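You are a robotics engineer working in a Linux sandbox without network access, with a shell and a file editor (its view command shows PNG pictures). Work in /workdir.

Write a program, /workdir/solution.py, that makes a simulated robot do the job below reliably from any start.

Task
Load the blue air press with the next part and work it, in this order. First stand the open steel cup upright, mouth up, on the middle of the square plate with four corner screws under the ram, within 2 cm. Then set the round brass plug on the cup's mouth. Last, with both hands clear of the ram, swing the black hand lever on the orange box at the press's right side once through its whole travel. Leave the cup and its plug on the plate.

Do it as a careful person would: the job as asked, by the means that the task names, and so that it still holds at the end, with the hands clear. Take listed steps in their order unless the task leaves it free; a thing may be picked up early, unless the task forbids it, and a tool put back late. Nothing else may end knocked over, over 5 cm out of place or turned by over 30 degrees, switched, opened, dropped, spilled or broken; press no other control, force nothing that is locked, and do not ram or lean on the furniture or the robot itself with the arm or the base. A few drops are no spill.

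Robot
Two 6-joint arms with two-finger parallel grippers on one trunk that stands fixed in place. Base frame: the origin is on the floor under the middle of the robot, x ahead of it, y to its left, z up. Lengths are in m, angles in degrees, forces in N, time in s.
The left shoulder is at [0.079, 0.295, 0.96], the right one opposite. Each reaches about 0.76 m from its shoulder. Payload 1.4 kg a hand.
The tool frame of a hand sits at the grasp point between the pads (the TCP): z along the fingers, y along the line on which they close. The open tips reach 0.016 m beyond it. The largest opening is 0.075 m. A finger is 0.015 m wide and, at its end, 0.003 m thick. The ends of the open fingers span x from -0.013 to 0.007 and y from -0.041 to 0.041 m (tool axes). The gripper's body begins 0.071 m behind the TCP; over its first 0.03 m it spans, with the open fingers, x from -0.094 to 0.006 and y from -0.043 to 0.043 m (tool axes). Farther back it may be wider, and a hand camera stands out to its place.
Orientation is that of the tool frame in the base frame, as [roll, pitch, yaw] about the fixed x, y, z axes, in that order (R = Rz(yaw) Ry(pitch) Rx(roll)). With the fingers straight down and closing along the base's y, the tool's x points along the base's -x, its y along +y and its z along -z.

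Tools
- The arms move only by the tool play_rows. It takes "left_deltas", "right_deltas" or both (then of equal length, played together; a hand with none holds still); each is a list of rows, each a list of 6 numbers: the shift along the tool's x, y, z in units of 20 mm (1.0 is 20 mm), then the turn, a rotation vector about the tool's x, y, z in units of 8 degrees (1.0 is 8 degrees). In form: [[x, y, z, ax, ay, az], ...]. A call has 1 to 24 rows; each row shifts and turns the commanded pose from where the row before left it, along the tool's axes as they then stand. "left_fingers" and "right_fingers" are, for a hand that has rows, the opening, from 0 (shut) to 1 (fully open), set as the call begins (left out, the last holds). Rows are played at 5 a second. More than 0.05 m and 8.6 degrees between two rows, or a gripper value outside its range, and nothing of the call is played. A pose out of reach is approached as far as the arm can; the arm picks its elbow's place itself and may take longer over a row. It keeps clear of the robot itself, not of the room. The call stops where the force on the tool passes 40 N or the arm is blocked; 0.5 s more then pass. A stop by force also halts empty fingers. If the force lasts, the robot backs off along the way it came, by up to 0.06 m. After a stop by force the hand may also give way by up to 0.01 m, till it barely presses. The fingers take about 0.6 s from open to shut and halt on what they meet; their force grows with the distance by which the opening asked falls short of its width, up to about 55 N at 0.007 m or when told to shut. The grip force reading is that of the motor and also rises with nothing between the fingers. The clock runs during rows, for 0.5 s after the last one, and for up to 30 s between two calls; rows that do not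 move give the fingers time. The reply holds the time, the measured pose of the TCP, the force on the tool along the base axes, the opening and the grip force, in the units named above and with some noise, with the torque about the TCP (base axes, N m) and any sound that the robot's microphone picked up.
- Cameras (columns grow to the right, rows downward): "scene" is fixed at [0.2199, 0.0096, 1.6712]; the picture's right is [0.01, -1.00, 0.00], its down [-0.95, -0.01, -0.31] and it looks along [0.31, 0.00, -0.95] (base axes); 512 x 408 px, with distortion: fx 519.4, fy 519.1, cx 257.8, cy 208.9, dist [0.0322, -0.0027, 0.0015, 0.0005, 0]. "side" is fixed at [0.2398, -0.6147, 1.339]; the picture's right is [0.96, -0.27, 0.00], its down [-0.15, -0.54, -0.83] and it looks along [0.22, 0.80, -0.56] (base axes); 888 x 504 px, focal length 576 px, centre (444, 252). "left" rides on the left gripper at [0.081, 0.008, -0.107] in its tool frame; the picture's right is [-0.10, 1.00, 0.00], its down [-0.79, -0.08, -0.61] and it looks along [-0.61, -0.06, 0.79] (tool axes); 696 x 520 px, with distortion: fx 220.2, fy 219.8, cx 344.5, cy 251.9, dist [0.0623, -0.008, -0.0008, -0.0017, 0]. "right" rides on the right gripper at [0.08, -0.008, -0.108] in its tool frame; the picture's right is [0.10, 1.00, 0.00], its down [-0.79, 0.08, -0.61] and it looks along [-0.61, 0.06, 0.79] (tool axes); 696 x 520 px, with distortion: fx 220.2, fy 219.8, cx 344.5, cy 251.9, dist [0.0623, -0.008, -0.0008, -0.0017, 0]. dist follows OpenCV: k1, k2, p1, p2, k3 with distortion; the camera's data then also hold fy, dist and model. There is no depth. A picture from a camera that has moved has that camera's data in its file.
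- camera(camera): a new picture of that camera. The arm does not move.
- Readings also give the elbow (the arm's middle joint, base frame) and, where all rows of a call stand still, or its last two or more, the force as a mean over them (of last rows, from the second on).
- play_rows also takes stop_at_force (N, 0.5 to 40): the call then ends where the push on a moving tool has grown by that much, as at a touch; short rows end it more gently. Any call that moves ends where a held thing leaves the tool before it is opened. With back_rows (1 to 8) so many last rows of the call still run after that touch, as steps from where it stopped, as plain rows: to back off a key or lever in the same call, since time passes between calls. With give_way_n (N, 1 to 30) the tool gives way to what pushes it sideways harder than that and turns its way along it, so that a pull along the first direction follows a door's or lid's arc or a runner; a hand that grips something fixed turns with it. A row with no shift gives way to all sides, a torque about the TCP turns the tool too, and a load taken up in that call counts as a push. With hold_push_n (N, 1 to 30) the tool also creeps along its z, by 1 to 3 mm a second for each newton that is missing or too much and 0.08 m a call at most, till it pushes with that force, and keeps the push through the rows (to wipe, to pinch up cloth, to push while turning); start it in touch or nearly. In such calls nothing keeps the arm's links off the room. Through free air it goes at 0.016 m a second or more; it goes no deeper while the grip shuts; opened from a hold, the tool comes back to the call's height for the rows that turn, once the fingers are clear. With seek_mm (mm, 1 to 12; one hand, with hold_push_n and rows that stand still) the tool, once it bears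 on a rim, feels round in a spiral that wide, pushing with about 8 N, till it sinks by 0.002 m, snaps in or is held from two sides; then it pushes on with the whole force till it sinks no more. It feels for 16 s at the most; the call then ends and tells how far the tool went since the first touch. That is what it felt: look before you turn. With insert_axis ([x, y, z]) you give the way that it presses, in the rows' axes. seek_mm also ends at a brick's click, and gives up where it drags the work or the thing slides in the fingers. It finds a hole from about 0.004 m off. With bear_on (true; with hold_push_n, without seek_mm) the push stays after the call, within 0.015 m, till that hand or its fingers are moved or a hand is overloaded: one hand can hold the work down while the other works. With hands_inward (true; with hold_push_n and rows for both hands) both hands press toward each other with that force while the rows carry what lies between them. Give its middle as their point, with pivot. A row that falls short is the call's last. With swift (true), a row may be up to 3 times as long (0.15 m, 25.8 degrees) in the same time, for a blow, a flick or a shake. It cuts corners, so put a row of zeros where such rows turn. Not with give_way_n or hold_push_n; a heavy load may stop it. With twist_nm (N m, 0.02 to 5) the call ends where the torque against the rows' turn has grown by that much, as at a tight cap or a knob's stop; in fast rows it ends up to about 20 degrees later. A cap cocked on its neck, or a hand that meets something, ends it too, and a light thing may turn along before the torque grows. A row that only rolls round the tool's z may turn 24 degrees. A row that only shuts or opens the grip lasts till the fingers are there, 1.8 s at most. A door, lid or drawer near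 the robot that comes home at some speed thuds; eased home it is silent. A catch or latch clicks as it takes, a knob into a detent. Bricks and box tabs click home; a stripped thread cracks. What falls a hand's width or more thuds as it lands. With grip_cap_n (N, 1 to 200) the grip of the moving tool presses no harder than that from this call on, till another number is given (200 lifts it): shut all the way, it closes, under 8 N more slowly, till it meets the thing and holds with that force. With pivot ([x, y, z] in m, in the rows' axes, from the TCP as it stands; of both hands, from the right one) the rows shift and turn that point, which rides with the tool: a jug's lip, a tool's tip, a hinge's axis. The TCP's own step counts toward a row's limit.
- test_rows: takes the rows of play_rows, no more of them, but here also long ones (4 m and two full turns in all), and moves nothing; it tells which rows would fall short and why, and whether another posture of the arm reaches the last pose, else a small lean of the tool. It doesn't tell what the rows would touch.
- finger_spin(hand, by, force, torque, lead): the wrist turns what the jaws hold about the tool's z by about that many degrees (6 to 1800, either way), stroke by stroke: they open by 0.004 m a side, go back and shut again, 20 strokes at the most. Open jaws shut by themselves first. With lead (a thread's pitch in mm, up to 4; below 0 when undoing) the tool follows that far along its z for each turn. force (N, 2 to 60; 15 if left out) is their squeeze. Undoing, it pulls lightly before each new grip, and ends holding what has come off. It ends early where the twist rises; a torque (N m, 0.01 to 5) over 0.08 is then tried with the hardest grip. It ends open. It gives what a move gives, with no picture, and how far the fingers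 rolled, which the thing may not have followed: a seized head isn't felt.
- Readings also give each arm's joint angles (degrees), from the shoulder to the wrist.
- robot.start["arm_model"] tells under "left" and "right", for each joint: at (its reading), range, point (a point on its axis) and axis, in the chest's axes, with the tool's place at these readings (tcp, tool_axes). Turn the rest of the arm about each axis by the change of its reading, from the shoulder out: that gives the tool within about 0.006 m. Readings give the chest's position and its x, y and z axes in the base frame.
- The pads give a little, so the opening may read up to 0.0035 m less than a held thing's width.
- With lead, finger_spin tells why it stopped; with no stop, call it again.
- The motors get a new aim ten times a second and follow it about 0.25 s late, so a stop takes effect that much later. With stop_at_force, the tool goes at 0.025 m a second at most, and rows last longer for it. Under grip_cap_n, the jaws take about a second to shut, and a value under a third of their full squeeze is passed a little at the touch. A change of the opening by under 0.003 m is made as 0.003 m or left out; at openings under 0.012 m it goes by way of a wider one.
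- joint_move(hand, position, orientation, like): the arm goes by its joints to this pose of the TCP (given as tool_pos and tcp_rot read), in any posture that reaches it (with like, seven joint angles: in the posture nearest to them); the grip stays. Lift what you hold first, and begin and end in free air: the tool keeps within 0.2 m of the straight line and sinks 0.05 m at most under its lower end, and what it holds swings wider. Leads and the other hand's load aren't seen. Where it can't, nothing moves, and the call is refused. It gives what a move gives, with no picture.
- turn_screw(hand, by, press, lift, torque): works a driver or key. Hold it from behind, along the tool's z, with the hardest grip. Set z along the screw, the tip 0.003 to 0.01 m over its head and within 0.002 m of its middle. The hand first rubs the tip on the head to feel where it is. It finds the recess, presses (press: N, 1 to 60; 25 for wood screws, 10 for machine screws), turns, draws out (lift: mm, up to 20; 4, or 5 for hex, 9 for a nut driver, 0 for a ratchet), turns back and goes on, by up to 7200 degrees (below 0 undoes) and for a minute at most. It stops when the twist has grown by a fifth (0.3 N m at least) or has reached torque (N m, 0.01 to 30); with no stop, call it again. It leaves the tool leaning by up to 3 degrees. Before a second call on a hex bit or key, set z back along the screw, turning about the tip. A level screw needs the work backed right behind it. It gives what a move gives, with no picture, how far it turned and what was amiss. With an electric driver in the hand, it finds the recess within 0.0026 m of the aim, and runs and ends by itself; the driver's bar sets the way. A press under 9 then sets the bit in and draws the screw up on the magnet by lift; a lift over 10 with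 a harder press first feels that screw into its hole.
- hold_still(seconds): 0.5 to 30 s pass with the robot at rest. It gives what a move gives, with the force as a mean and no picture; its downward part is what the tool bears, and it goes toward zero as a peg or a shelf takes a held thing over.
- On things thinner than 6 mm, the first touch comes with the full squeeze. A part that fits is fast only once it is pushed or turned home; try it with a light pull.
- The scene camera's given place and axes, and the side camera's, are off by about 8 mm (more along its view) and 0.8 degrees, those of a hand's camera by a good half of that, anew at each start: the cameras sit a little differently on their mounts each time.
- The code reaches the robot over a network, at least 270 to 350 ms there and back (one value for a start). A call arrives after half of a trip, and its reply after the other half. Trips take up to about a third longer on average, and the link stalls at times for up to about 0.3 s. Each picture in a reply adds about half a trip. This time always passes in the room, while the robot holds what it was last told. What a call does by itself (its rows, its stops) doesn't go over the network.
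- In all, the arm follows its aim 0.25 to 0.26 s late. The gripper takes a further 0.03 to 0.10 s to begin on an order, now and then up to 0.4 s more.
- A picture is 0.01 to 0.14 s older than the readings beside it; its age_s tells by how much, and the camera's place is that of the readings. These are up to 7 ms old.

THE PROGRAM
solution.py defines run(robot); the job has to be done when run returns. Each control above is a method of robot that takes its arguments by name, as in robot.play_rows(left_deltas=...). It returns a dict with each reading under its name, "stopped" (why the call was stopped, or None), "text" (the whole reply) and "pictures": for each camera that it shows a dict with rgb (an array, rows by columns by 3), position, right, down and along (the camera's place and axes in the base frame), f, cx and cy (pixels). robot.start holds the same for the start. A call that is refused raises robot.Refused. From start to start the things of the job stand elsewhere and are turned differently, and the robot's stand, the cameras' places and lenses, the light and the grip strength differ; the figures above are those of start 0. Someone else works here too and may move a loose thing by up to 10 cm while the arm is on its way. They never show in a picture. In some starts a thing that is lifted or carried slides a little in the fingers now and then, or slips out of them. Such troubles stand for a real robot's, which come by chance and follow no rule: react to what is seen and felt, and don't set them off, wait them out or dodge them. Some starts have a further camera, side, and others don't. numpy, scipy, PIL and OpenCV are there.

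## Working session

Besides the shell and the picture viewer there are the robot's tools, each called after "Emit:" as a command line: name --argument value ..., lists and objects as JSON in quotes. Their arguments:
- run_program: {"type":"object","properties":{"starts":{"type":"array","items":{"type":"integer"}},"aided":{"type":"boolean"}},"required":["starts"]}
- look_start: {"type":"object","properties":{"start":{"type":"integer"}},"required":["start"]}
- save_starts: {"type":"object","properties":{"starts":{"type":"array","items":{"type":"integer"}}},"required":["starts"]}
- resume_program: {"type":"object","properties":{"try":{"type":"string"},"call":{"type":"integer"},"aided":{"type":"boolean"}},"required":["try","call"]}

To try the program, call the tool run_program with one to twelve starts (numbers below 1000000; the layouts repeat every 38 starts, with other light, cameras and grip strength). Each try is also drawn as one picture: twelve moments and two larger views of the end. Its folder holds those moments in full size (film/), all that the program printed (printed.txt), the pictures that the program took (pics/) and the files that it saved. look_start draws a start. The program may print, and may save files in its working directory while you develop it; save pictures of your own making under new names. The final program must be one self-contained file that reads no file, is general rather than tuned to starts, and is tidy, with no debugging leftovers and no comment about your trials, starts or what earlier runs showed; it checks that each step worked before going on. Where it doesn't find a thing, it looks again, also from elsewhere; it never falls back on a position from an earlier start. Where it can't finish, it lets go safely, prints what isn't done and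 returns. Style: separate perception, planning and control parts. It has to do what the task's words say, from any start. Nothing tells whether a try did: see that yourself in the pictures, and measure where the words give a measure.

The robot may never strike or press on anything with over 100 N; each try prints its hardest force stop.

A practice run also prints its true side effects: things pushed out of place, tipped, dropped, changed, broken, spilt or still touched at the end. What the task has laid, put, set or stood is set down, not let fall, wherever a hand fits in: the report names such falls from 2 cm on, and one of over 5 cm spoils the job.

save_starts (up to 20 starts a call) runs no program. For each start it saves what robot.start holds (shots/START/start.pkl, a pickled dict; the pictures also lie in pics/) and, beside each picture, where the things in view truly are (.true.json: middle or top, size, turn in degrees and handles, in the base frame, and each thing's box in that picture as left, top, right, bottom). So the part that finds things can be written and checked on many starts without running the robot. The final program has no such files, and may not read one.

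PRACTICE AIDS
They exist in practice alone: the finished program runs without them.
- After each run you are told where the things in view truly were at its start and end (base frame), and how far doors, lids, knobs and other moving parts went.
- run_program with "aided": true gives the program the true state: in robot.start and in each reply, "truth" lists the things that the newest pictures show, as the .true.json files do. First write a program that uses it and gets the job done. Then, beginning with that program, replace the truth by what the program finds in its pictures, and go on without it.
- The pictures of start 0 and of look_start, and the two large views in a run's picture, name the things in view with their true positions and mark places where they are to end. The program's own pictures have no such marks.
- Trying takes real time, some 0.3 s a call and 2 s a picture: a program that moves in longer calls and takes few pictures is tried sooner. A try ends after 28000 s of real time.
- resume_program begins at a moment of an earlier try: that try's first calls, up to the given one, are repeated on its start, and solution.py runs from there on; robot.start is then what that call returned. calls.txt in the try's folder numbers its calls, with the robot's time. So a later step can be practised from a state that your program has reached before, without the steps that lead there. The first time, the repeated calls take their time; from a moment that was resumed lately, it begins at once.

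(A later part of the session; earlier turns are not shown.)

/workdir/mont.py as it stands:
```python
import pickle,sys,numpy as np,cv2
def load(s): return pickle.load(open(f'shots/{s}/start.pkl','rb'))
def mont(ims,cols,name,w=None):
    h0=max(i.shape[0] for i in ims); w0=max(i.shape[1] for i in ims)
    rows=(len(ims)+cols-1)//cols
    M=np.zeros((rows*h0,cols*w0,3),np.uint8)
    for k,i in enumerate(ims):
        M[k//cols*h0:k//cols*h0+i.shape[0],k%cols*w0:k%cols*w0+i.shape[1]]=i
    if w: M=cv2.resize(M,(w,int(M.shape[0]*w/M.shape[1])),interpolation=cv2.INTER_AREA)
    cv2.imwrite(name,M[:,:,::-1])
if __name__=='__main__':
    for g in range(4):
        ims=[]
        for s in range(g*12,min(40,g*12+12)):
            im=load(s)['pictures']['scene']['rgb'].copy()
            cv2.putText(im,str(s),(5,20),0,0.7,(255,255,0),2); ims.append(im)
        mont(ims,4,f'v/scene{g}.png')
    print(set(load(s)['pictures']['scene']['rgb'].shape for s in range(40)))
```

View /workdir/v/side0.png

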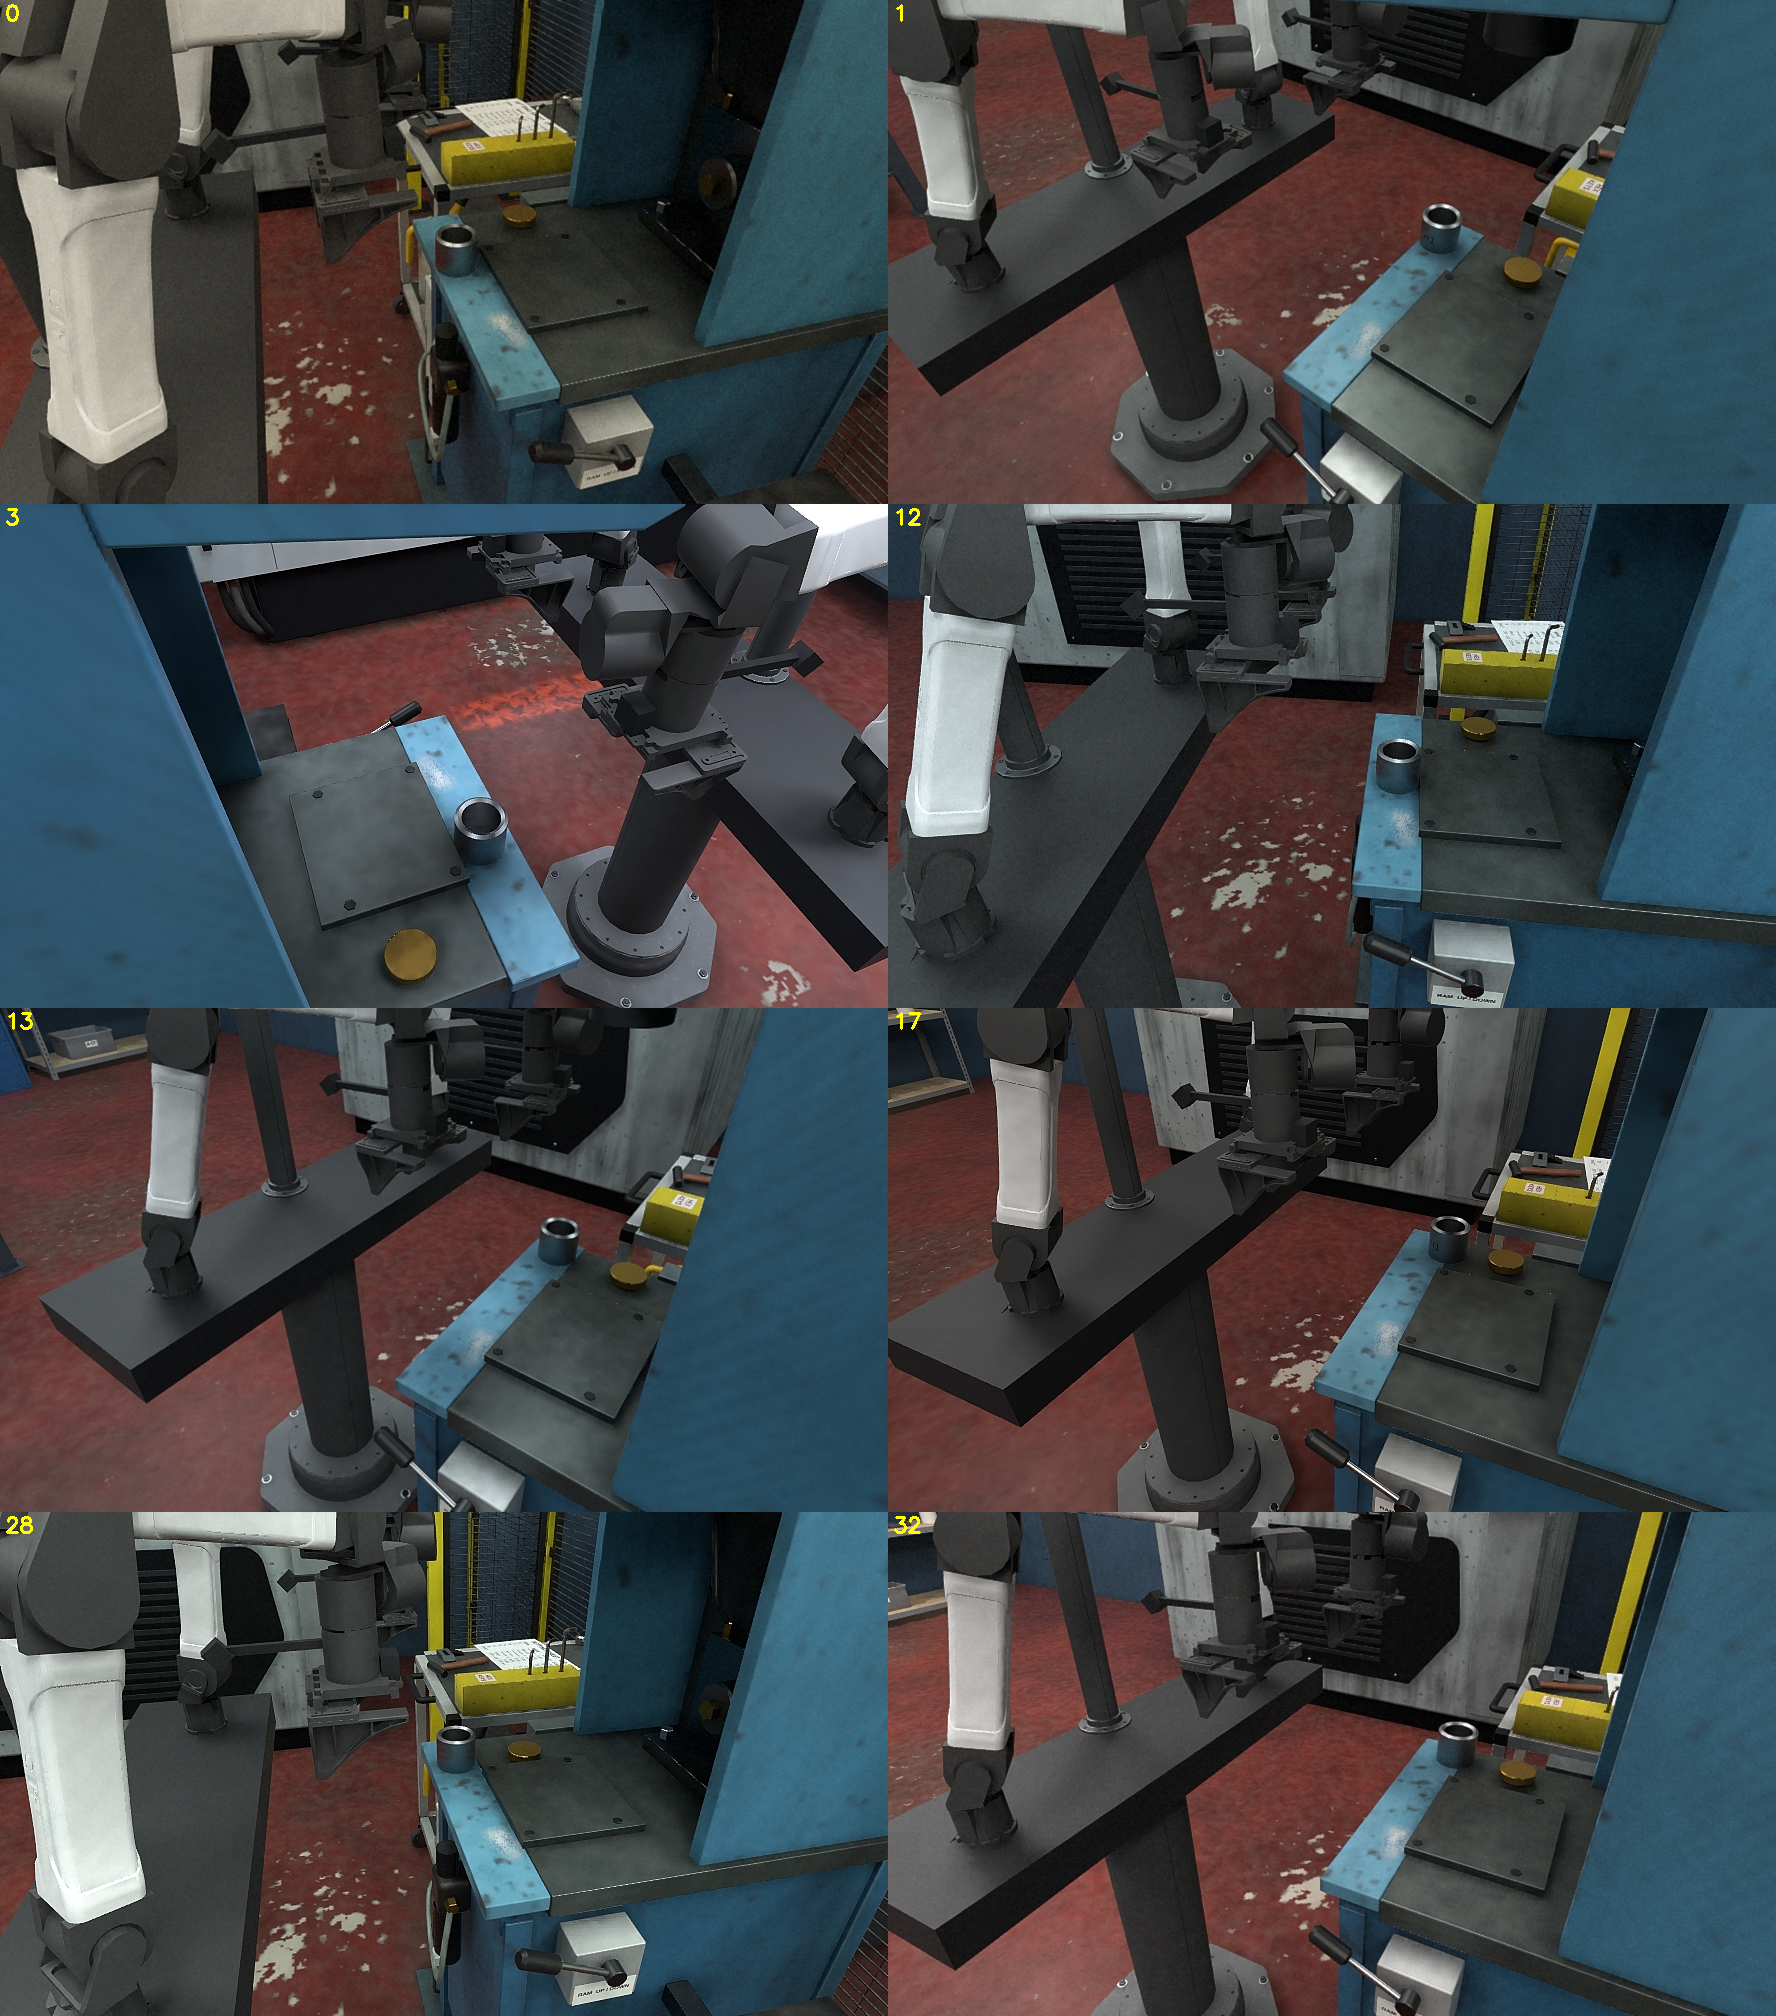

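```bash
cd /workdir; cat > crop.py <<'E'
from mont import *
import json
ims=[]
for s in [0,3,12,28,17,32]:
    im=load(s)['pictures']['side']['rgb']
    T={t['name']:t for t in json.load(open(f'shots/{s}/pics/000_side.true.json'))['things']}
    for n in ['steel housing','brass end plug']:
        b=T[n]['box'];cx,cy=(b[0]+b[2])//2,(b[1]+b[3])//2
        c=cv2.getRectSubPix(im,(80,80),(cx,cy))
        c=(255*(c/255.)**0.6).astype(np.uint8)
        ims.append(cv2.resize(c,(400,400),interpolation=cv2.INTER_CUBIC))
mont(ims,4,'v/a.png')
im=load(28)['pictures']['side']['rgb'][0:300,230:500]
c=(255*(im/255.)**0.6).astype(np.uint8)
a=cv2.resize(c,None,fx=3,fy=3,interpolation=cv2.INTER_CUBIC)
im=load(3)['pictures']['side']['rgb'][0:300,560:830]
c=(255*(im/255.)**0.6).astype(np.uint8)
b=cv2.resize(c,None,fx=3,fy=3,interpolation=cv2.INTER_CUBIC)
mont([a,b],2,'v/b.png')
E
python3 crop.py
```

```text
(no output)
```

View /workdir/v/a.png

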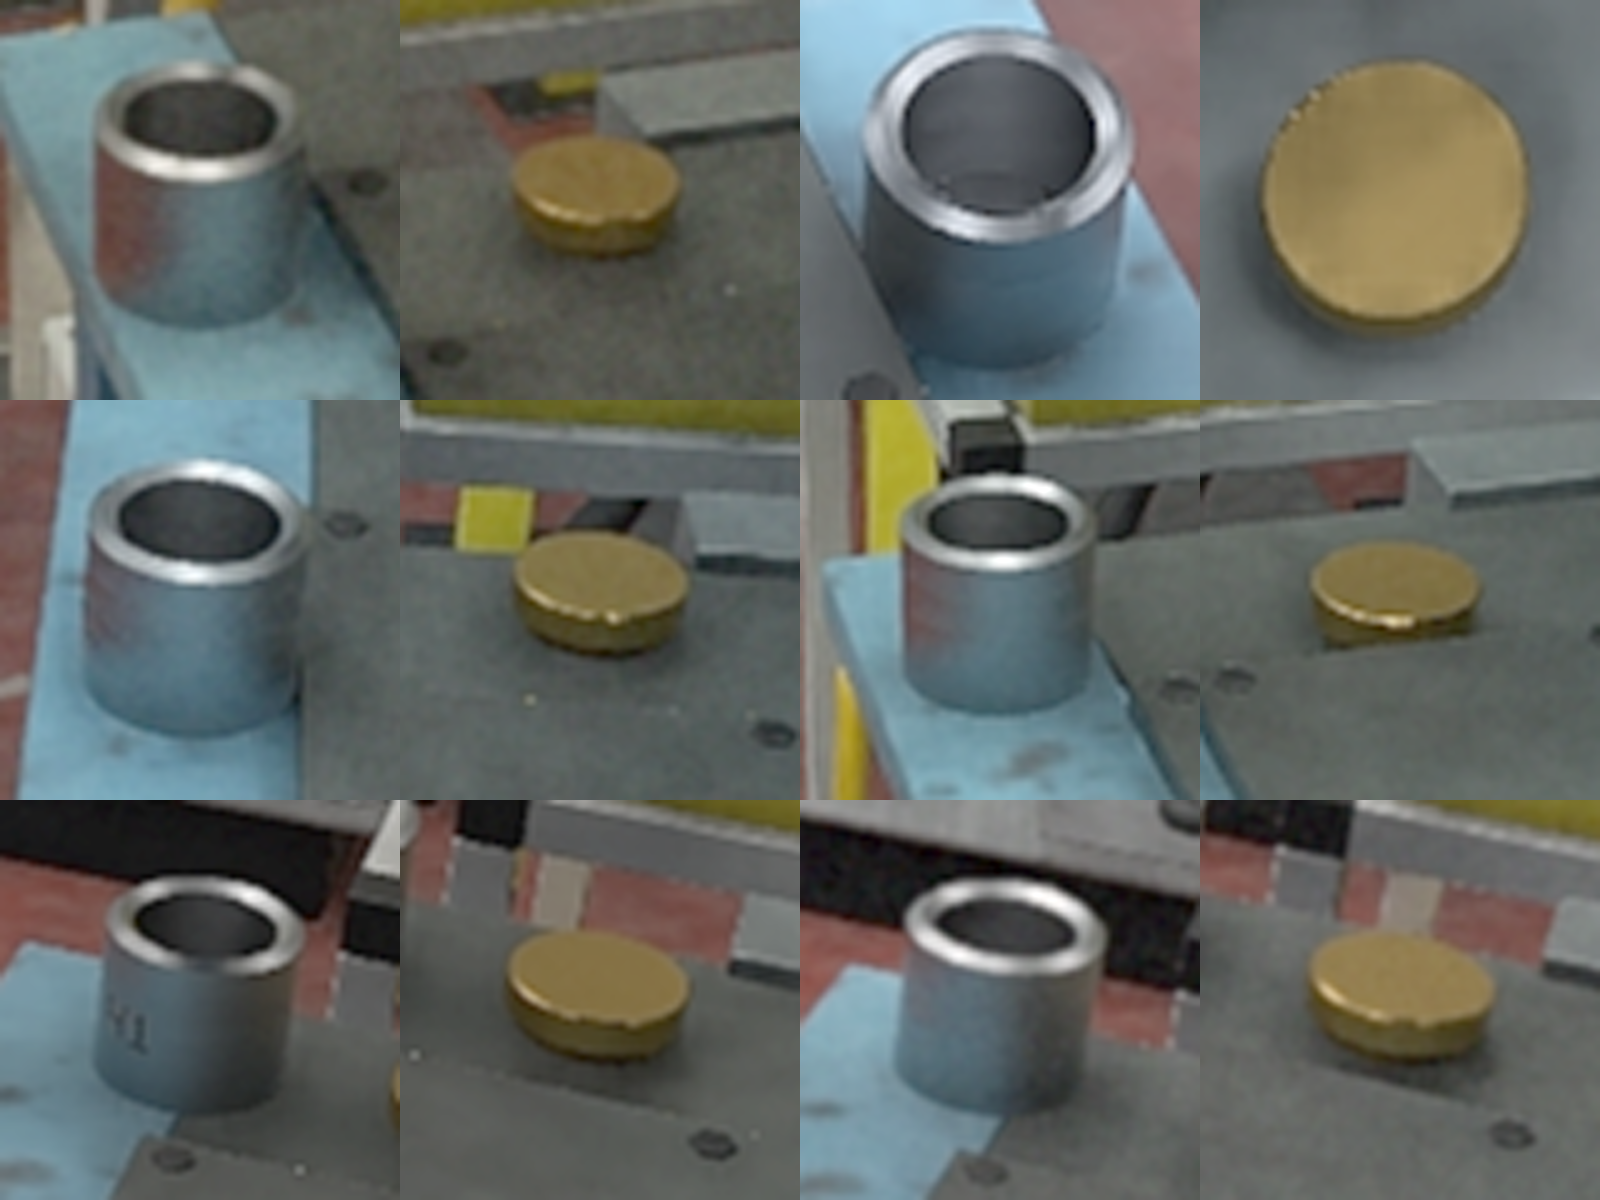

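View /workdir/v/b.png

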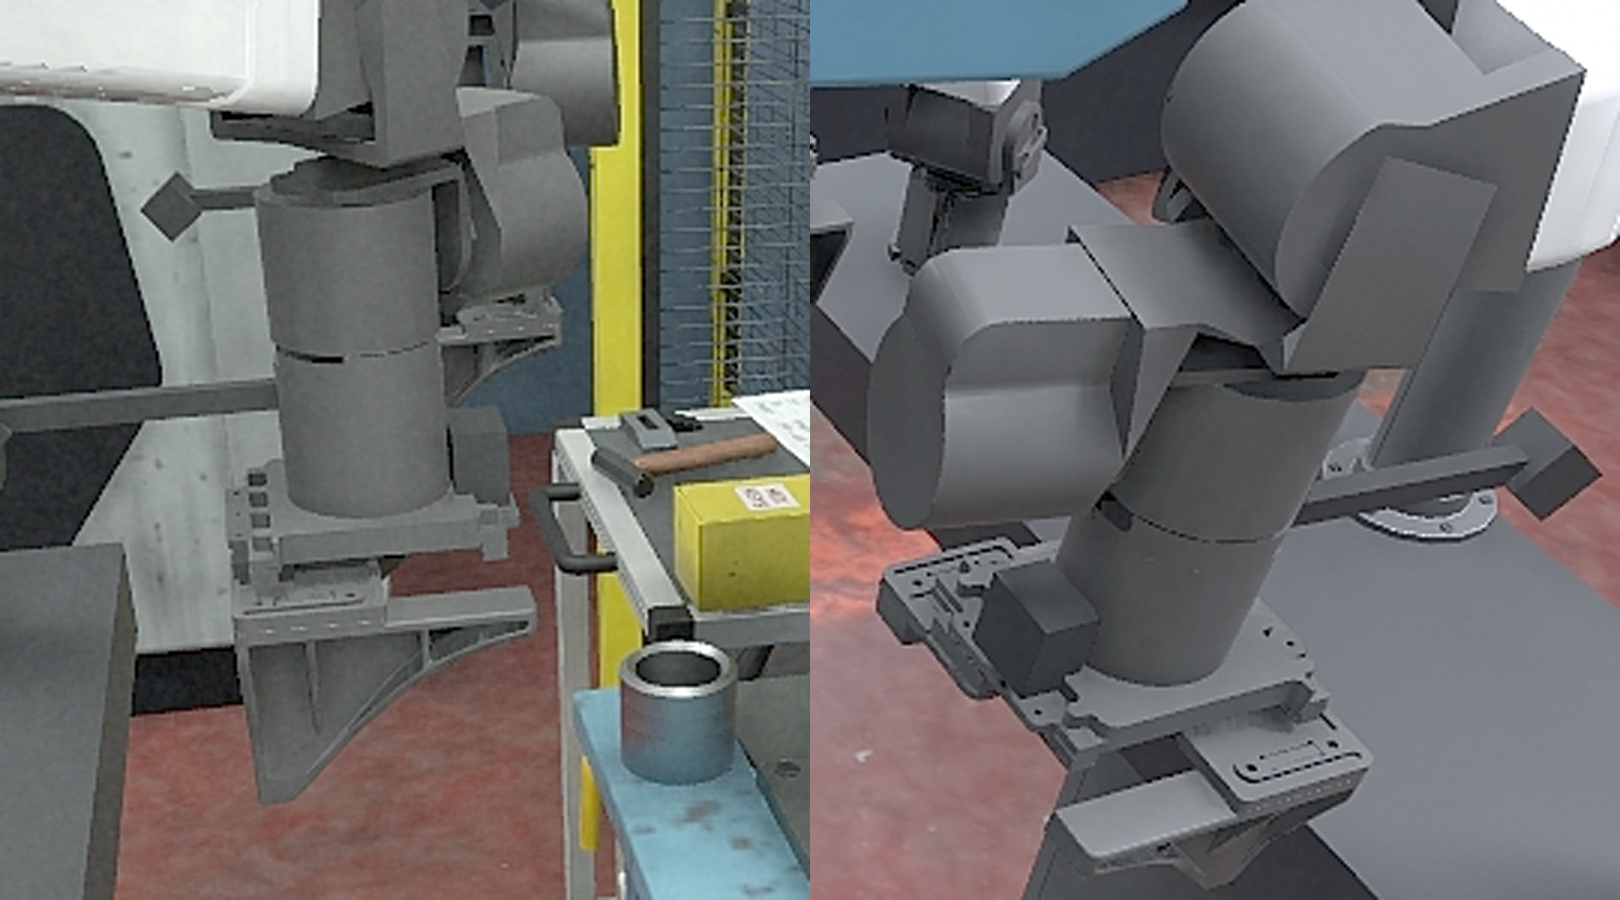

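```bash
cd /workdir; cat > dev.py <<'E'
import pickle,json,glob,numpy as np,cv2
from mont import mont,load
def truth(s):
    T={}
    for f in sorted(glob.glob(f'shots/{s}/pics/*.true.json')):
        for t in json.load(open(f))['things']: T[t['name']]=t
    return T
def proj(p,X):
    R=np.array([p['right'],p['down'],p['along']])
    Y=(np.asarray(X,float)-p['position'])@R.T
    x=Y[...,0]/Y[...,2];y=Y[...,1]/Y[...,2]
    d=p.get('dist',np.zeros(5)); r2=x*x+y*y
    k=1+d[0]*r2+d[1]*r2*r2
    xd=x*k+2*d[2]*x*y+d[3]*(r2+2*x*x); yd=y*k+d[2]*(r2+2*y*y)+2*d[3]*x*y
    return np.stack([p['f']*xd+p['cx'],p.get('fy',p['f'])*yd+p['cy']],-1)
def ortho(p,c,z,half=(0.3,0.35),res=0.001):
    xs=np.arange(half[0],-half[0],-res); ys=np.arange(half[1],-half[1],-res)
    X=np.stack(np.broadcast_arrays(c[0]+xs[:,None],c[1]+ys[None,:],z),-1)
    uv=proj(p,X).astype(np.float32)
    return cv2.remap(p['rgb'],uv[...,0],uv[...,1],cv2.INTER_CUBIC)
def gam(im,g=0.6): return (255*(im/255.)**g).astype(np.uint8)
E
python3 -c "
from dev import *
ims=[]
for s,c in [(0,'scene'),(4,'scene'),(14,'scene'),(3,'side'),(12,'side'),(23,'scene')]:
    im=gam(ortho(load(s)['pictures'][c],truth(s)['press bolster']['top'],0.78))
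    for k in range(0,700,50): im[::4,k]=(255,255,0)
    for k in range(0,600,50): im[k,::4]=(255,255,0)
    ims.append(im)
mont(ims,3,'v/a.png')
"
```

```text
(no output)
```

View /workdir/v/a.png

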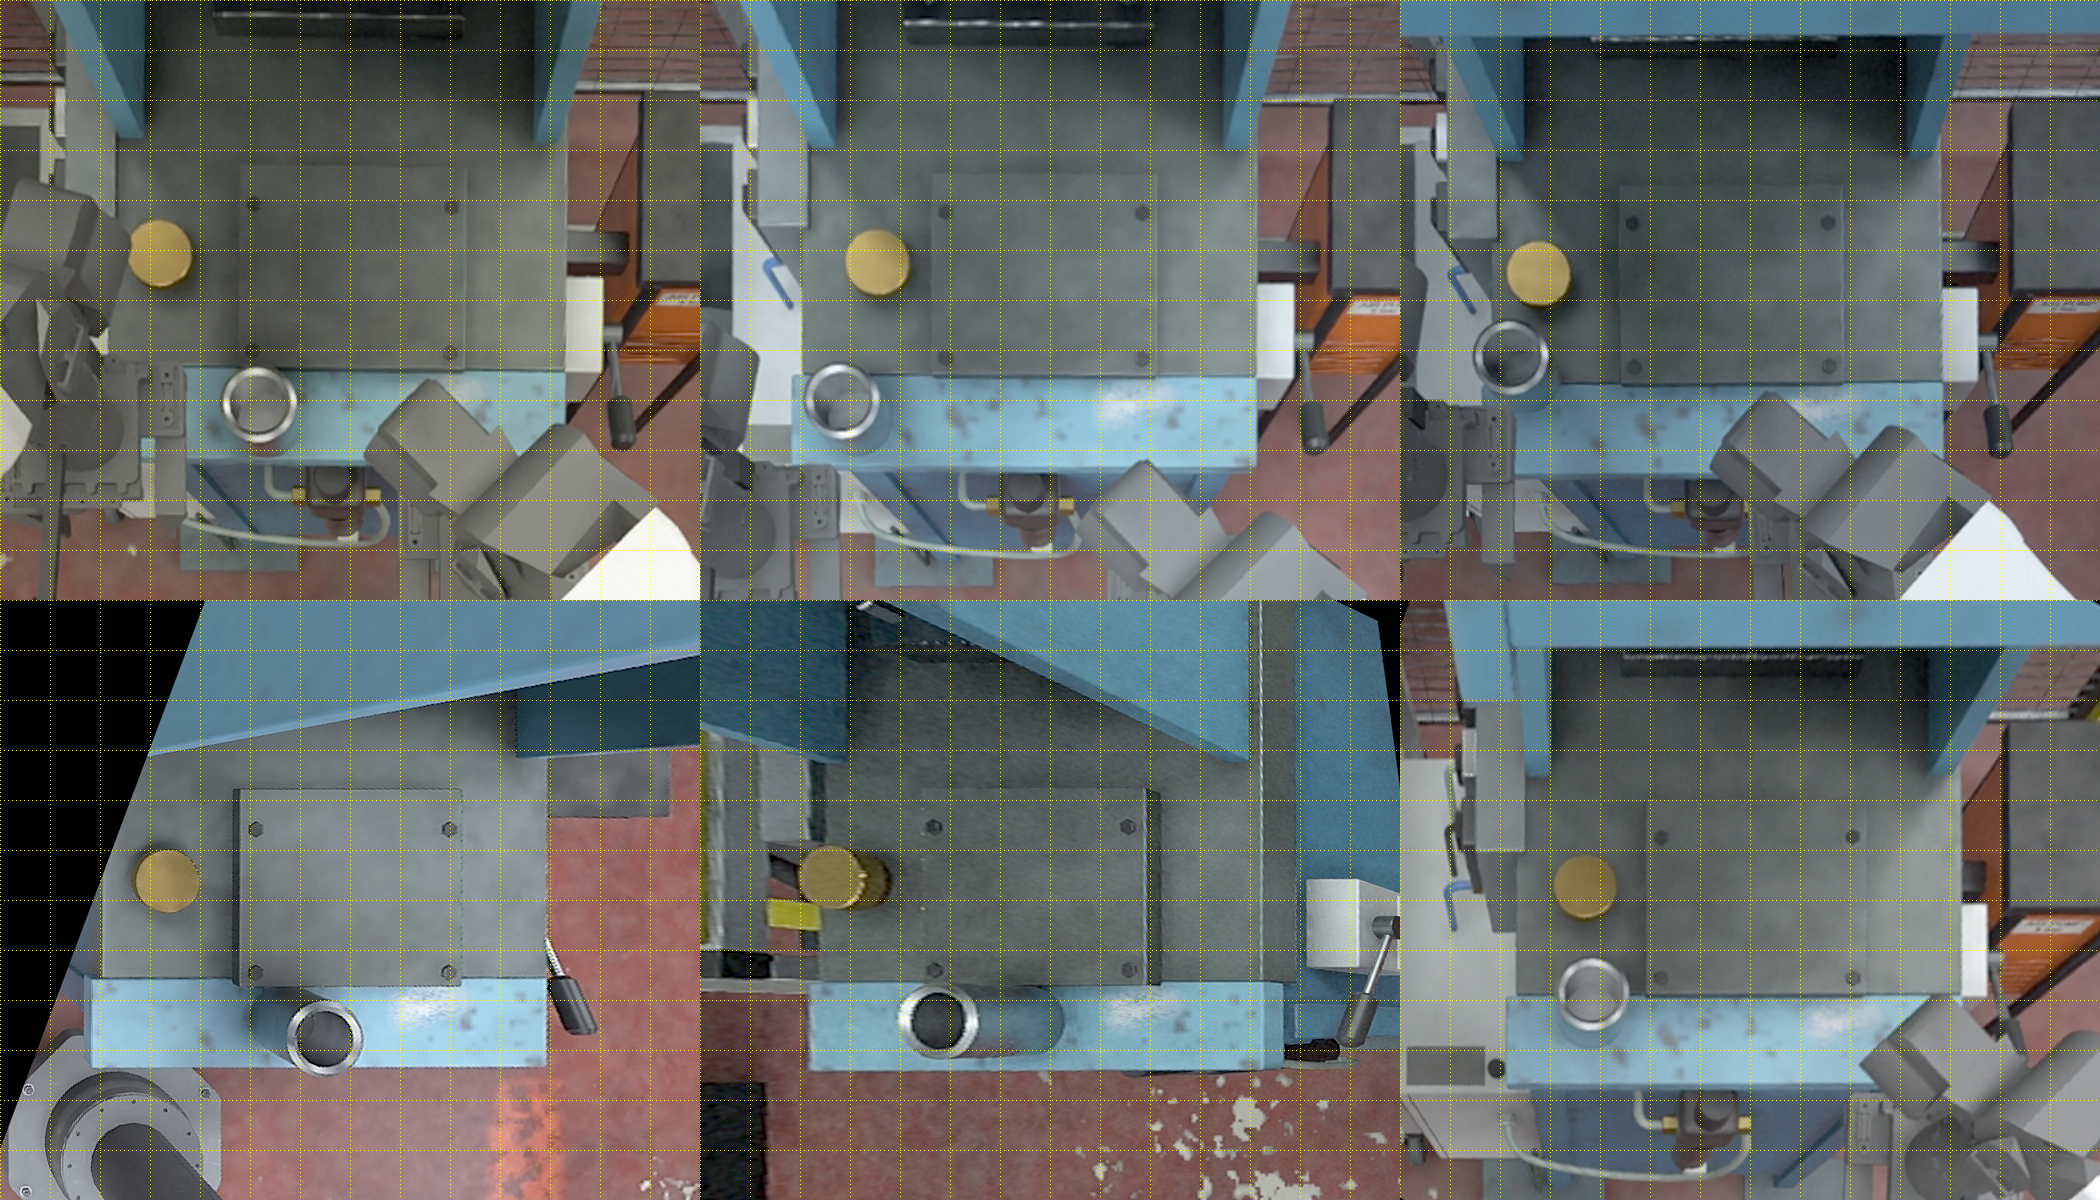

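```bash
cd /workdir; cat > kin.py <<'E'
import numpy as np
from scipy.spatial.transform import Rotation as Rot
from scipy.optimize import least_squares
class Kin:
    def __init__(s,m,chest=(0,0,0.96)):
        s.m=m; s.c=np.array(chest); s.idx=[0,1,3,4,5,6]
    def fk(s,q,all=False):
        m=s.m;R=np.eye(3);t=np.zeros(3);P=[]
        for i,a in zip(s.idx,q):
            p=np.array(m['point'][i]);ax=np.array(m['axis'][i])
            P.append(R@p+t+s.c)
            Ri=Rot.from_rotvec(ax*np.radians(a-m['at'][i])).as_matrix()
            t=R@(p-Ri@p)+t;R=R@Ri
        pos=R@np.array(m['tcp'])+t+s.c; Rt=R@np.array(m['tool_axes']).T
        return (pos,Rt,P) if all else (pos,Rt)
    def ik(s,p,R,q0=None):
        m=s.m;lo=[m['range'][i][0] for i in s.idx];hi=[m['range'][i][1] for i in s.idx]
        q0=np.array([m['at'][i] for i in s.idx]) if q0 is None else q0
        def f(q):
            a,b=s.fk(q);return np.r_[(a-p),0.2*Rot.from_matrix(b@R.T).as_rotvec()]
        r=least_squares(f,q0,bounds=(lo,hi),x_scale=100)
        return r.x,np.linalg.norm(r.fun)
def toolR(yaw,tilt):
    y,t=np.radians(yaw),np.radians(tilt)
    h=np.array([np.cos(y),np.sin(y),0]);z=h*np.sin(t)+np.array([0,0,-np.cos(t)])
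    yy=np.array([-np.sin(y),np.cos(y),0]);return np.stack([np.cross(yy,z),yy,z],1)
E
python3 -c "
from dev import *
from kin import *
np.set_printoptions(precision=3,suppress=True)
k=Kin(load(0)['arm_model']['left'])
for p in [(0.66,0.005,0.87),(0.66,0.005,0.83),(0.66,0.105,0.87),(0.61,0.055,0.87),(0.56,0.105,0.87),(0.68,0.178,0.797),(0.56,0.247,0.797),(0.422,0.273,0.82),(0.577,0.217,0.82)]:
    p=np.array(p);yaw=np.degrees(np.arctan2(p[1]-0.3,p[0]-0.06))
    for t in [20,30,35,40,45,50,55,60]:
        q,e=k.ik(p,toolR(yaw,t))
        if e<1e-3: print(p,round(yaw),t,q.round(0),k.fk(q,True)[2][2])
k=Kin(load(0)['arm_model']['right'])
for p in [(0.541,-0.17,0.75),(0.541,-0.17,0.63),(0.441,-0.27,0.75),(0.441,-0.27,0.63)]:
    p=np.array(p);yaw=np.degrees(np.arctan2(p[1]+0.3,p[0]-0.06))
    for t in [0,10,20,30,40,50,60]:
        q,e=k.ik(p,toolR(yaw,t))
        if e<1e-3: print(p,round(yaw),t,q.round(0),k.fk(q,True)[2][2])
"
```

```text
[0.66  0.005 0.87 ] -26 50 [26. 66. 40. 24. 90.  0.] [0.294 0.185 1.068]
[0.66  0.005 0.87 ] -26 55 [26. 60. 54. 10. 90.  0.] [0.284 0.19  1.091]
[0.66  0.005 0.87 ] -26 60 [26. 57. 64. -1. 90.  0.] [0.277 0.193 1.103]
[0.66  0.005 0.83 ] -26 45 [26. 78. 23. 35. 90.  0.] [0.309 0.177 1.016]
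[0.66  0.005 0.83 ] -26 50 [26. 68. 46. 17. 90.  0.] [0.297 0.183 1.061]
[0.66  0.005 0.83 ] -26 55 [26. 63. 58.  4. 90.  0.] [0.29  0.187 1.078]
[0.66  0.005 0.83 ] -26 60 [26. 61. 66. -7. 90.  0.] [0.285 0.189 1.088]
[0.66  0.105 0.87 ] -18 40 [18. 64. 38. 38. 90.  0.] [0.305 0.22  1.074]
[0.66  0.105 0.87 ] -18 45 [18. 57. 54. 24. 90.  0.] [0.29  0.225 1.103]
[0.66  0.105 0.87 ] -18 50 [18. 53. 65. 12. 90.  0.] [0.279 0.229 1.12 ]
[0.66  0.105 0.87 ] -18 55 [18. 50. 74.  1. 90.  0.] [0.271 0.231 1.13 ]
[0.66  0.105 0.87 ] -18 60 [18. 48. 81. -9. 90.  0.] [0.266 0.233 1.136]
[0.61  0.055 0.87 ] -24 35 [24. 60. 44. 41. 90.  0.] [0.287 0.199 1.093]
[0.61  0.055 0.87 ] -24 40 [24. 53. 59. 28. 90.  0.] [0.272 0.206 1.118]
[0.61  0.055 0.87 ] -24 45 [24. 49. 69. 17. 90.  0.] [0.26  0.211 1.134]
[0.61  0.055 0.87 ] -24 50 [24. 46. 78.  6. 90.  0.] [0.251 0.215 1.144]
[0.61  0.055 0.87 ] -24 55 [24. 44. 85. -4. 90.  0.] [0.245 0.218 1.151]
[0.61  0.055 0.87 ] -24 60 [ 24.  42.  92. -14.  90.   0.] [0.241 0.219 1.155]
[0.56  0.105 0.87 ] -21 20 [21. 58. 43. 59. 90.  0.] [0.287 0.211 1.1  ]
[0.56  0.105 0.87 ] -21 30 [21. 45. 69. 36. 90.  0.] [0.253 0.225 1.147]
[0.56  0.105 0.87 ] -21 35 [21. 41. 79. 26. 90.  0.] [0.239 0.23  1.16 ]
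[0.56  0.105 0.87 ] -21 40 [21. 37. 87. 16. 90.  0.] [0.227 0.235 1.17 ]
[0.56  0.105 0.87 ] -21 45 [21. 34. 94.  6. 90.  0.] [0.218 0.239 1.178]
[0.56  0.105 0.87 ] -21 50 [ 21.  32. 101.  -3.  90.   0.] [0.211 0.241 1.183]
[0.56  0.105 0.87 ] -21 55 [ 21.  31. 107. -13.  90.   0.] [0.206 0.243 1.186]
[0.56  0.105 0.87 ] -21 60 [ 21.  31. 112. -23.  90.   0.] [0.204 0.244 1.187]
[0.68  0.178 0.797] -11 35 [11. 78. 26. 42. 90.  0.] [0.333 0.246 1.017]
[0.68  0.178 0.797] -11 40 [11. 68. 48. 25. 90.  0.] [0.319 0.249 1.061]
[0.68  0.178 0.797] -11 45 [11. 63. 60. 12. 90.  0.] [0.31  0.251 1.081]
[0.68  0.178 0.797] -11 50 [11. 60. 69.  1. 90.  0.] [0.303 0.252 1.093]
[0.68  0.178 0.797] -11 55 [ 11.  58.  77. -10.  90.   0.] [0.299 0.253 1.1  ]
[0.68  0.178 0.797] -11 60 [ 11.  57.  83. -20.  90.   0.] [0.297 0.253 1.104]
[0.56  0.247 0.797] -6 20 [ 6. 51. 73. 36. 90.  0.] [0.284 0.276 1.126]
[0.56  0.247 0.797] -6 30 [ 6. 43. 90. 17. 90.  0.] [0.26  0.279 1.152]
[0.56  0.247 0.797] -6 35 [ 6. 41. 97.  7. 90.  0.] [0.251 0.28  1.16 ]
[0.56  0.247 0.797] -6 40 [  6.  39. 104.  -2.  90.   0.] [0.244 0.281 1.166]
[0.56  0.247 0.797] -6 45 [  6.  37. 110. -12.  90.   0.] [0.239 0.281 1.17 ]
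[0.56  0.247 0.797] -6 50 [  6.  37. 115. -22.  90.   0.] [0.236 0.281 1.172]
[0.56  0.247 0.797] -6 55 [  6.  37. 120. -31.  90.   0.] [0.237 0.281 1.171]
[0.56  0.247 0.797] -6 60 [  6.  38. 124. -41.  90.   0.] [0.241 0.281 1.169]
[0.422 0.273 0.82 ] -4 20 [  4.  21. 118.  21.  90.   0.] [0.176 0.291 1.206]
[0.422 0.273 0.82 ] -4 30 [  4.  15. 129.   6.  90.   0.] [0.149 0.293 1.215]
[0.422 0.273 0.82 ] -4 35 [  4.  13. 135.  -3.  90.   0.] [0.139 0.294 1.217]
[0.422 0.273 0.82 ] -4 40 [  4.  11. 140. -11.  90.   0.] [0.132 0.295 1.219]
[0.422 0.273 0.82 ] -4 45 [  4.  11. 145. -21.  90.   0.] [0.128 0.295 1.22 ]
[0.422 0.273 0.82 ] -4 50 [  4.  11. 150. -31.  90.   0.] [0.129 0.295 1.219]
[0.422 0.273 0.82 ] -4 55 [  4.  12. 154. -41.  90.   0.] [0.135 0.294 1.218]
[0.422 0.273 0.82 ] -4 60 [  4.  15. 158. -53.  90.   0.] [0.149 0.293 1.215]
[0.577 0.217 0.82 ] -9 20 [ 9. 55. 61. 45. 90.  0.] [0.293 0.263 1.112]
[0.577 0.217 0.82 ] -9 30 [ 9. 45. 81. 24. 90.  0.] [0.265 0.267 1.145]
[0.577 0.217 0.82 ] -9 35 [ 9. 42. 89. 14. 90.  0.] [0.254 0.269 1.156]
[0.577 0.217 0.82 ] -9 40 [ 9. 39. 96.  5. 90.  0.] [0.245 0.27  1.164]
[0.577 0.217 0.82 ] -9 45 [  9.  38. 102.  -5.  90.   0.] [0.238 0.271 1.169]
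[0.577 0.217 0.82 ] -9 50 [  9.  36. 108. -14.  90.   0.] [0.234 0.272 1.173]
[0.577 0.217 0.82 ] -9 55 [  9.  36. 113. -24.  90.   0.] [0.233 0.272 1.174]
[0.577 0.217 0.82 ] -9 60 [  9.  36. 118. -34.  90.   0.] [0.234 0.272 1.173]
[ 0.541 -0.17   0.75 ] 15 10 [15. 65. 56. 49. 90.  0.] [ 0.311 -0.232  1.071]
[ 0.541 -0.17   0.75 ] 15 20 [15. 55. 77. 28. 90.  0.] [ 0.288 -0.238  1.112]
[ 0.541 -0.17   0.75 ] 15 30 [15. 48. 93.  8. 90.  0.] [ 0.27  -0.243  1.135]
[ 0.541 -0.17   0.75 ] 15 40 [ 15.  45. 106. -11.  90.   0.] [ 0.259 -0.246  1.147]
[ 0.541 -0.17   0.75 ] 15 50 [ 15.  44. 116. -31.  90.   0.] [ 0.257 -0.247  1.149]
[ 0.541 -0.17   0.75 ] 15 60 [ 15.  47. 124. -51.  90.   0.] [ 0.266 -0.244  1.14 ]
[ 0.541 -0.17   0.63 ] 15 10 [15. 81. 52. 36. 90.  0.] [ 0.331 -0.227  1.   ]
[ 0.541 -0.17   0.63 ] 15 20 [15. 72. 74. 14. 90.  0.] [ 0.322 -0.229  1.041]
[ 0.541 -0.17   0.63 ] 15 30 [15. 67. 89. -7. 90.  0.] [ 0.315 -0.231  1.061]
[ 0.541 -0.17   0.63 ] 15 40 [ 15.  66. 100. -26.  90.   0.] [ 0.313 -0.232  1.066]
[ 0.541 -0.17   0.63 ] 15 50 [ 15.  68. 108. -46.  90.   0.] [ 0.316 -0.231  1.058]
[ 0.541 -0.17   0.63 ] 15 60 [ 15.  73. 112. -65.  90.   0.] [ 0.323 -0.229  1.037]
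[ 0.441 -0.27   0.75 ] 5 0 [ 5. 49. 90. 42. 90.  0.] [ 0.278 -0.283  1.134]
[ 0.441 -0.27   0.75 ] 5 10 [  5.  41. 104.  25.  90.   0.] [ 0.252 -0.285  1.159]
[ 0.441 -0.27   0.75 ] 5 20 [  5.  35. 116.   9.  90.   0.] [ 0.23  -0.287  1.177]
[ 0.441 -0.27   0.75 ] 5 30 [  5.  31. 128.  -9.  90.   0.] [ 0.215 -0.288  1.187]
[ 0.441 -0.27   0.75 ] 5 40 [  5.  30. 138. -28.  90.   0.] [ 0.211 -0.288  1.189]
[ 0.441 -0.27   0.75 ] 5 50 [  5.  33. 146. -49.  90.   0.] [ 0.222 -0.287  1.182]
[ 0.441 -0.27   0.75 ] 5 60 [  5.  41. 152. -73.  90.   0.] [ 0.251 -0.285  1.16 ]
[ 0.441 -0.27   0.63 ] 5 0 [ 5. 67. 86. 26. 90.  0.] [ 0.322 -0.279  1.063]
[ 0.441 -0.27   0.63 ] 5 10 [  5.  61. 101.   8.  90.   0.] [ 0.31  -0.28   1.088]
[ 0.441 -0.27   0.63 ] 5 20 [  5.  57. 113. -11.  90.   0.] [ 0.301 -0.281  1.103]
[ 0.441 -0.27   0.63 ] 5 30 [  5.  57. 123. -30.  90.   0.] [ 0.3   -0.281  1.105]
[ 0.441 -0.27   0.63 ] 5 40 [  5.  59. 131. -51.  90.   0.] [ 0.307 -0.281  1.094]
[ 0.441 -0.27   0.63 ] 5 50 [  5.  66. 136. -72.  90.   0.] [ 0.32  -0.279  1.068]
```

```bash
cd /workdir; cat > base_x.py <<'E'
import numpy as np, pickle
from scipy.spatial.transform import Rotation as Rot
np.set_printoptions(precision=4,suppress=True,linewidth=200)
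def toolR(yaw,tilt):
    y,t=np.radians(yaw),np.radians(tilt)
    h=np.array([np.cos(y),np.sin(y),0]);z=h*np.sin(t)+np.array([0,0,-np.cos(t)])
    yy=np.array([-np.sin(y),np.cos(y),0]);return np.stack([np.cross(yy,z),yy,z],1)
LOG=[]
class Arm:
    def __init__(s,robot,side):
        s.r=robot;s.side=side;s.read(robot.start);s.cp=s.p.copy();s.cR=s.R.copy()
    def read(s,r):
        s.last=r;s.p=np.array(r[s.side+'_tool_pos']);s.R=Rot.from_euler('xyz',r[s.side+'_tcp_rot'],degrees=True).as_matrix()
        s.f=np.array(r[s.side+'_ft_force']);s.gap=r[s.side+'_finger_gap']
    def yaw(s,p): return np.degrees(np.arctan2(p[1]-(0.3 if s.side=='left' else -0.3),p[0]-0.06))
    def go(s,p,R=None,step=0.03,hold=1,fingers=None,tag='',**kw):
        p=np.array(p,float);R=s.cR if R is None else R
        rv=Rot.from_matrix(s.cR.T@R).as_rotvec()
        n=int(max(1,np.ceil(np.linalg.norm(p-s.cp)/step),np.ceil(np.degrees(np.linalg.norm(rv))/7)))
        rows=[];Rc=s.cR
        for i in range(n):
            rows.append(list(Rc.T@(p-s.cp)/n/0.02)+list(np.degrees(rv)/n/8));Rc=Rc@Rot.from_rotvec(rv/n).as_matrix()
        rows+=[[0]*6]*hold
        rows=[[float(v) for v in r] for r in rows]
        if fingers is not None: kw[s.side+'_fingers']=fingers
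        for k in range(0,len(rows),24):
            r=s.r.play_rows(**{s.side+'_deltas':rows[k:k+24]},**kw)
        s.cp,s.cR=p,R;s.read(r)
        print(tag,'t',r['time'],'cmd',p,'err mm',((s.p-p)*1000).round(1),'rot',np.degrees(Rot.from_matrix(s.R@R.T).as_rotvec()).round(1),'F',s.f,'gap',s.gap,r[s.side+'_grasp_force'],r['stopped'],list(r.get('pictures',{})))
        return r
    def shot(s,tag,cams=None):
        for c in cams or [s.side]:
            r=s.r.camera(camera=c);LOG.append((tag,c,r))
def dump(): pickle.dump(LOG,open('log.pkl','wb'))
E
cat base_x.py > solution.py; cat >> solution.py <<'E'
def run(robot):
    T={t['name']:t for t in robot.start['truth']} if isinstance(robot.start['truth'],list) else None
    print(type(robot.start['truth']))
    cup=np.array(T['steel housing']['centre']);plug=np.array(T['brass end plug']['centre']);pl=np.array(T['press bolster']['top'])
    L=Arm(robot,'left');Rr=Arm(robot,'right')
    r=L.go(L.cp,tag='zero');print(r['text']);L.go(L.cp,tag='zero');L.go(L.cp,tag='zero')
    Rr.go([0.28,-0.33,1.0],toolR(0,20),tag='park');Rr.shot('park',['right','scene'])
    p=[0.38,0.2,1.0];L.go(p,toolR(L.yaw(p),45),tag='survey');L.shot('survey',['left','scene','side'])
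    L.go(L.cp,tag='zero')
    R=toolR(L.yaw(cup),45);h=R[:,2].copy();h[2]=0;h/=np.linalg.norm(h)
    L.go(cup-h*0.08+[0,0,0.10],R,tag='pre1');L.shot('pre1')
    L.go(cup-h*0.06+[0,0,0.05],R,tag='pre2');L.shot('pre2')
    L.go(cup-h*0.06+[0,0,0.02],R,tag='pre3');L.shot('pre3',['left','side'])
    for k in range(4): L.go(L.cp+R[:,1]*0.002,tag='lat+')
    for k in range(6): L.go(L.cp-R[:,1]*0.002,tag='lat-')
    for k in range(4): L.go(L.cp+[0,0,0.003],tag='up')
    for k in range(4): L.go(L.cp-[0,0,0.003],tag='dn')
    L.go(cup-h*0.06+[0,0,0.11],R,tag='up')
    R=toolR(L.yaw(pl),45)
    L.go(pl+[0,0,0.15],R,tag='pl');L.shot('pl',['left','side'])
    R=toolR(L.yaw(plug),45);h=R[:,2].copy();h[2]=0;h/=np.linalg.norm(h)
    L.go(plug-h*0.04+[0,0,0.13],R,tag='plug');L.shot('plug',['left'])
    L.go(plug-h*0.04+[0,0,0.06],R,tag='plug2');L.shot('plug2',['left','side'])
    L.go(L.cp,fingers=0,hold=4,tag='shut');L.shot('shut')
    L.go(L.cp,fingers=1,hold=4,tag='open')
    print(L.last['text'])
    hd=np.array(T['press lever']['handles'][0])
    Rr.go(hd+[-0.06,0,0.15],toolR(Rr.yaw(hd),20),tag='lev');Rr.shot('lev')
    Rr.go(hd+[-0.01,0,0.07],toolR(Rr.yaw(hd),20),tag='lev2');Rr.shot('lev2',['right','side'])
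    dump()
E
```

```text
(no output)
```

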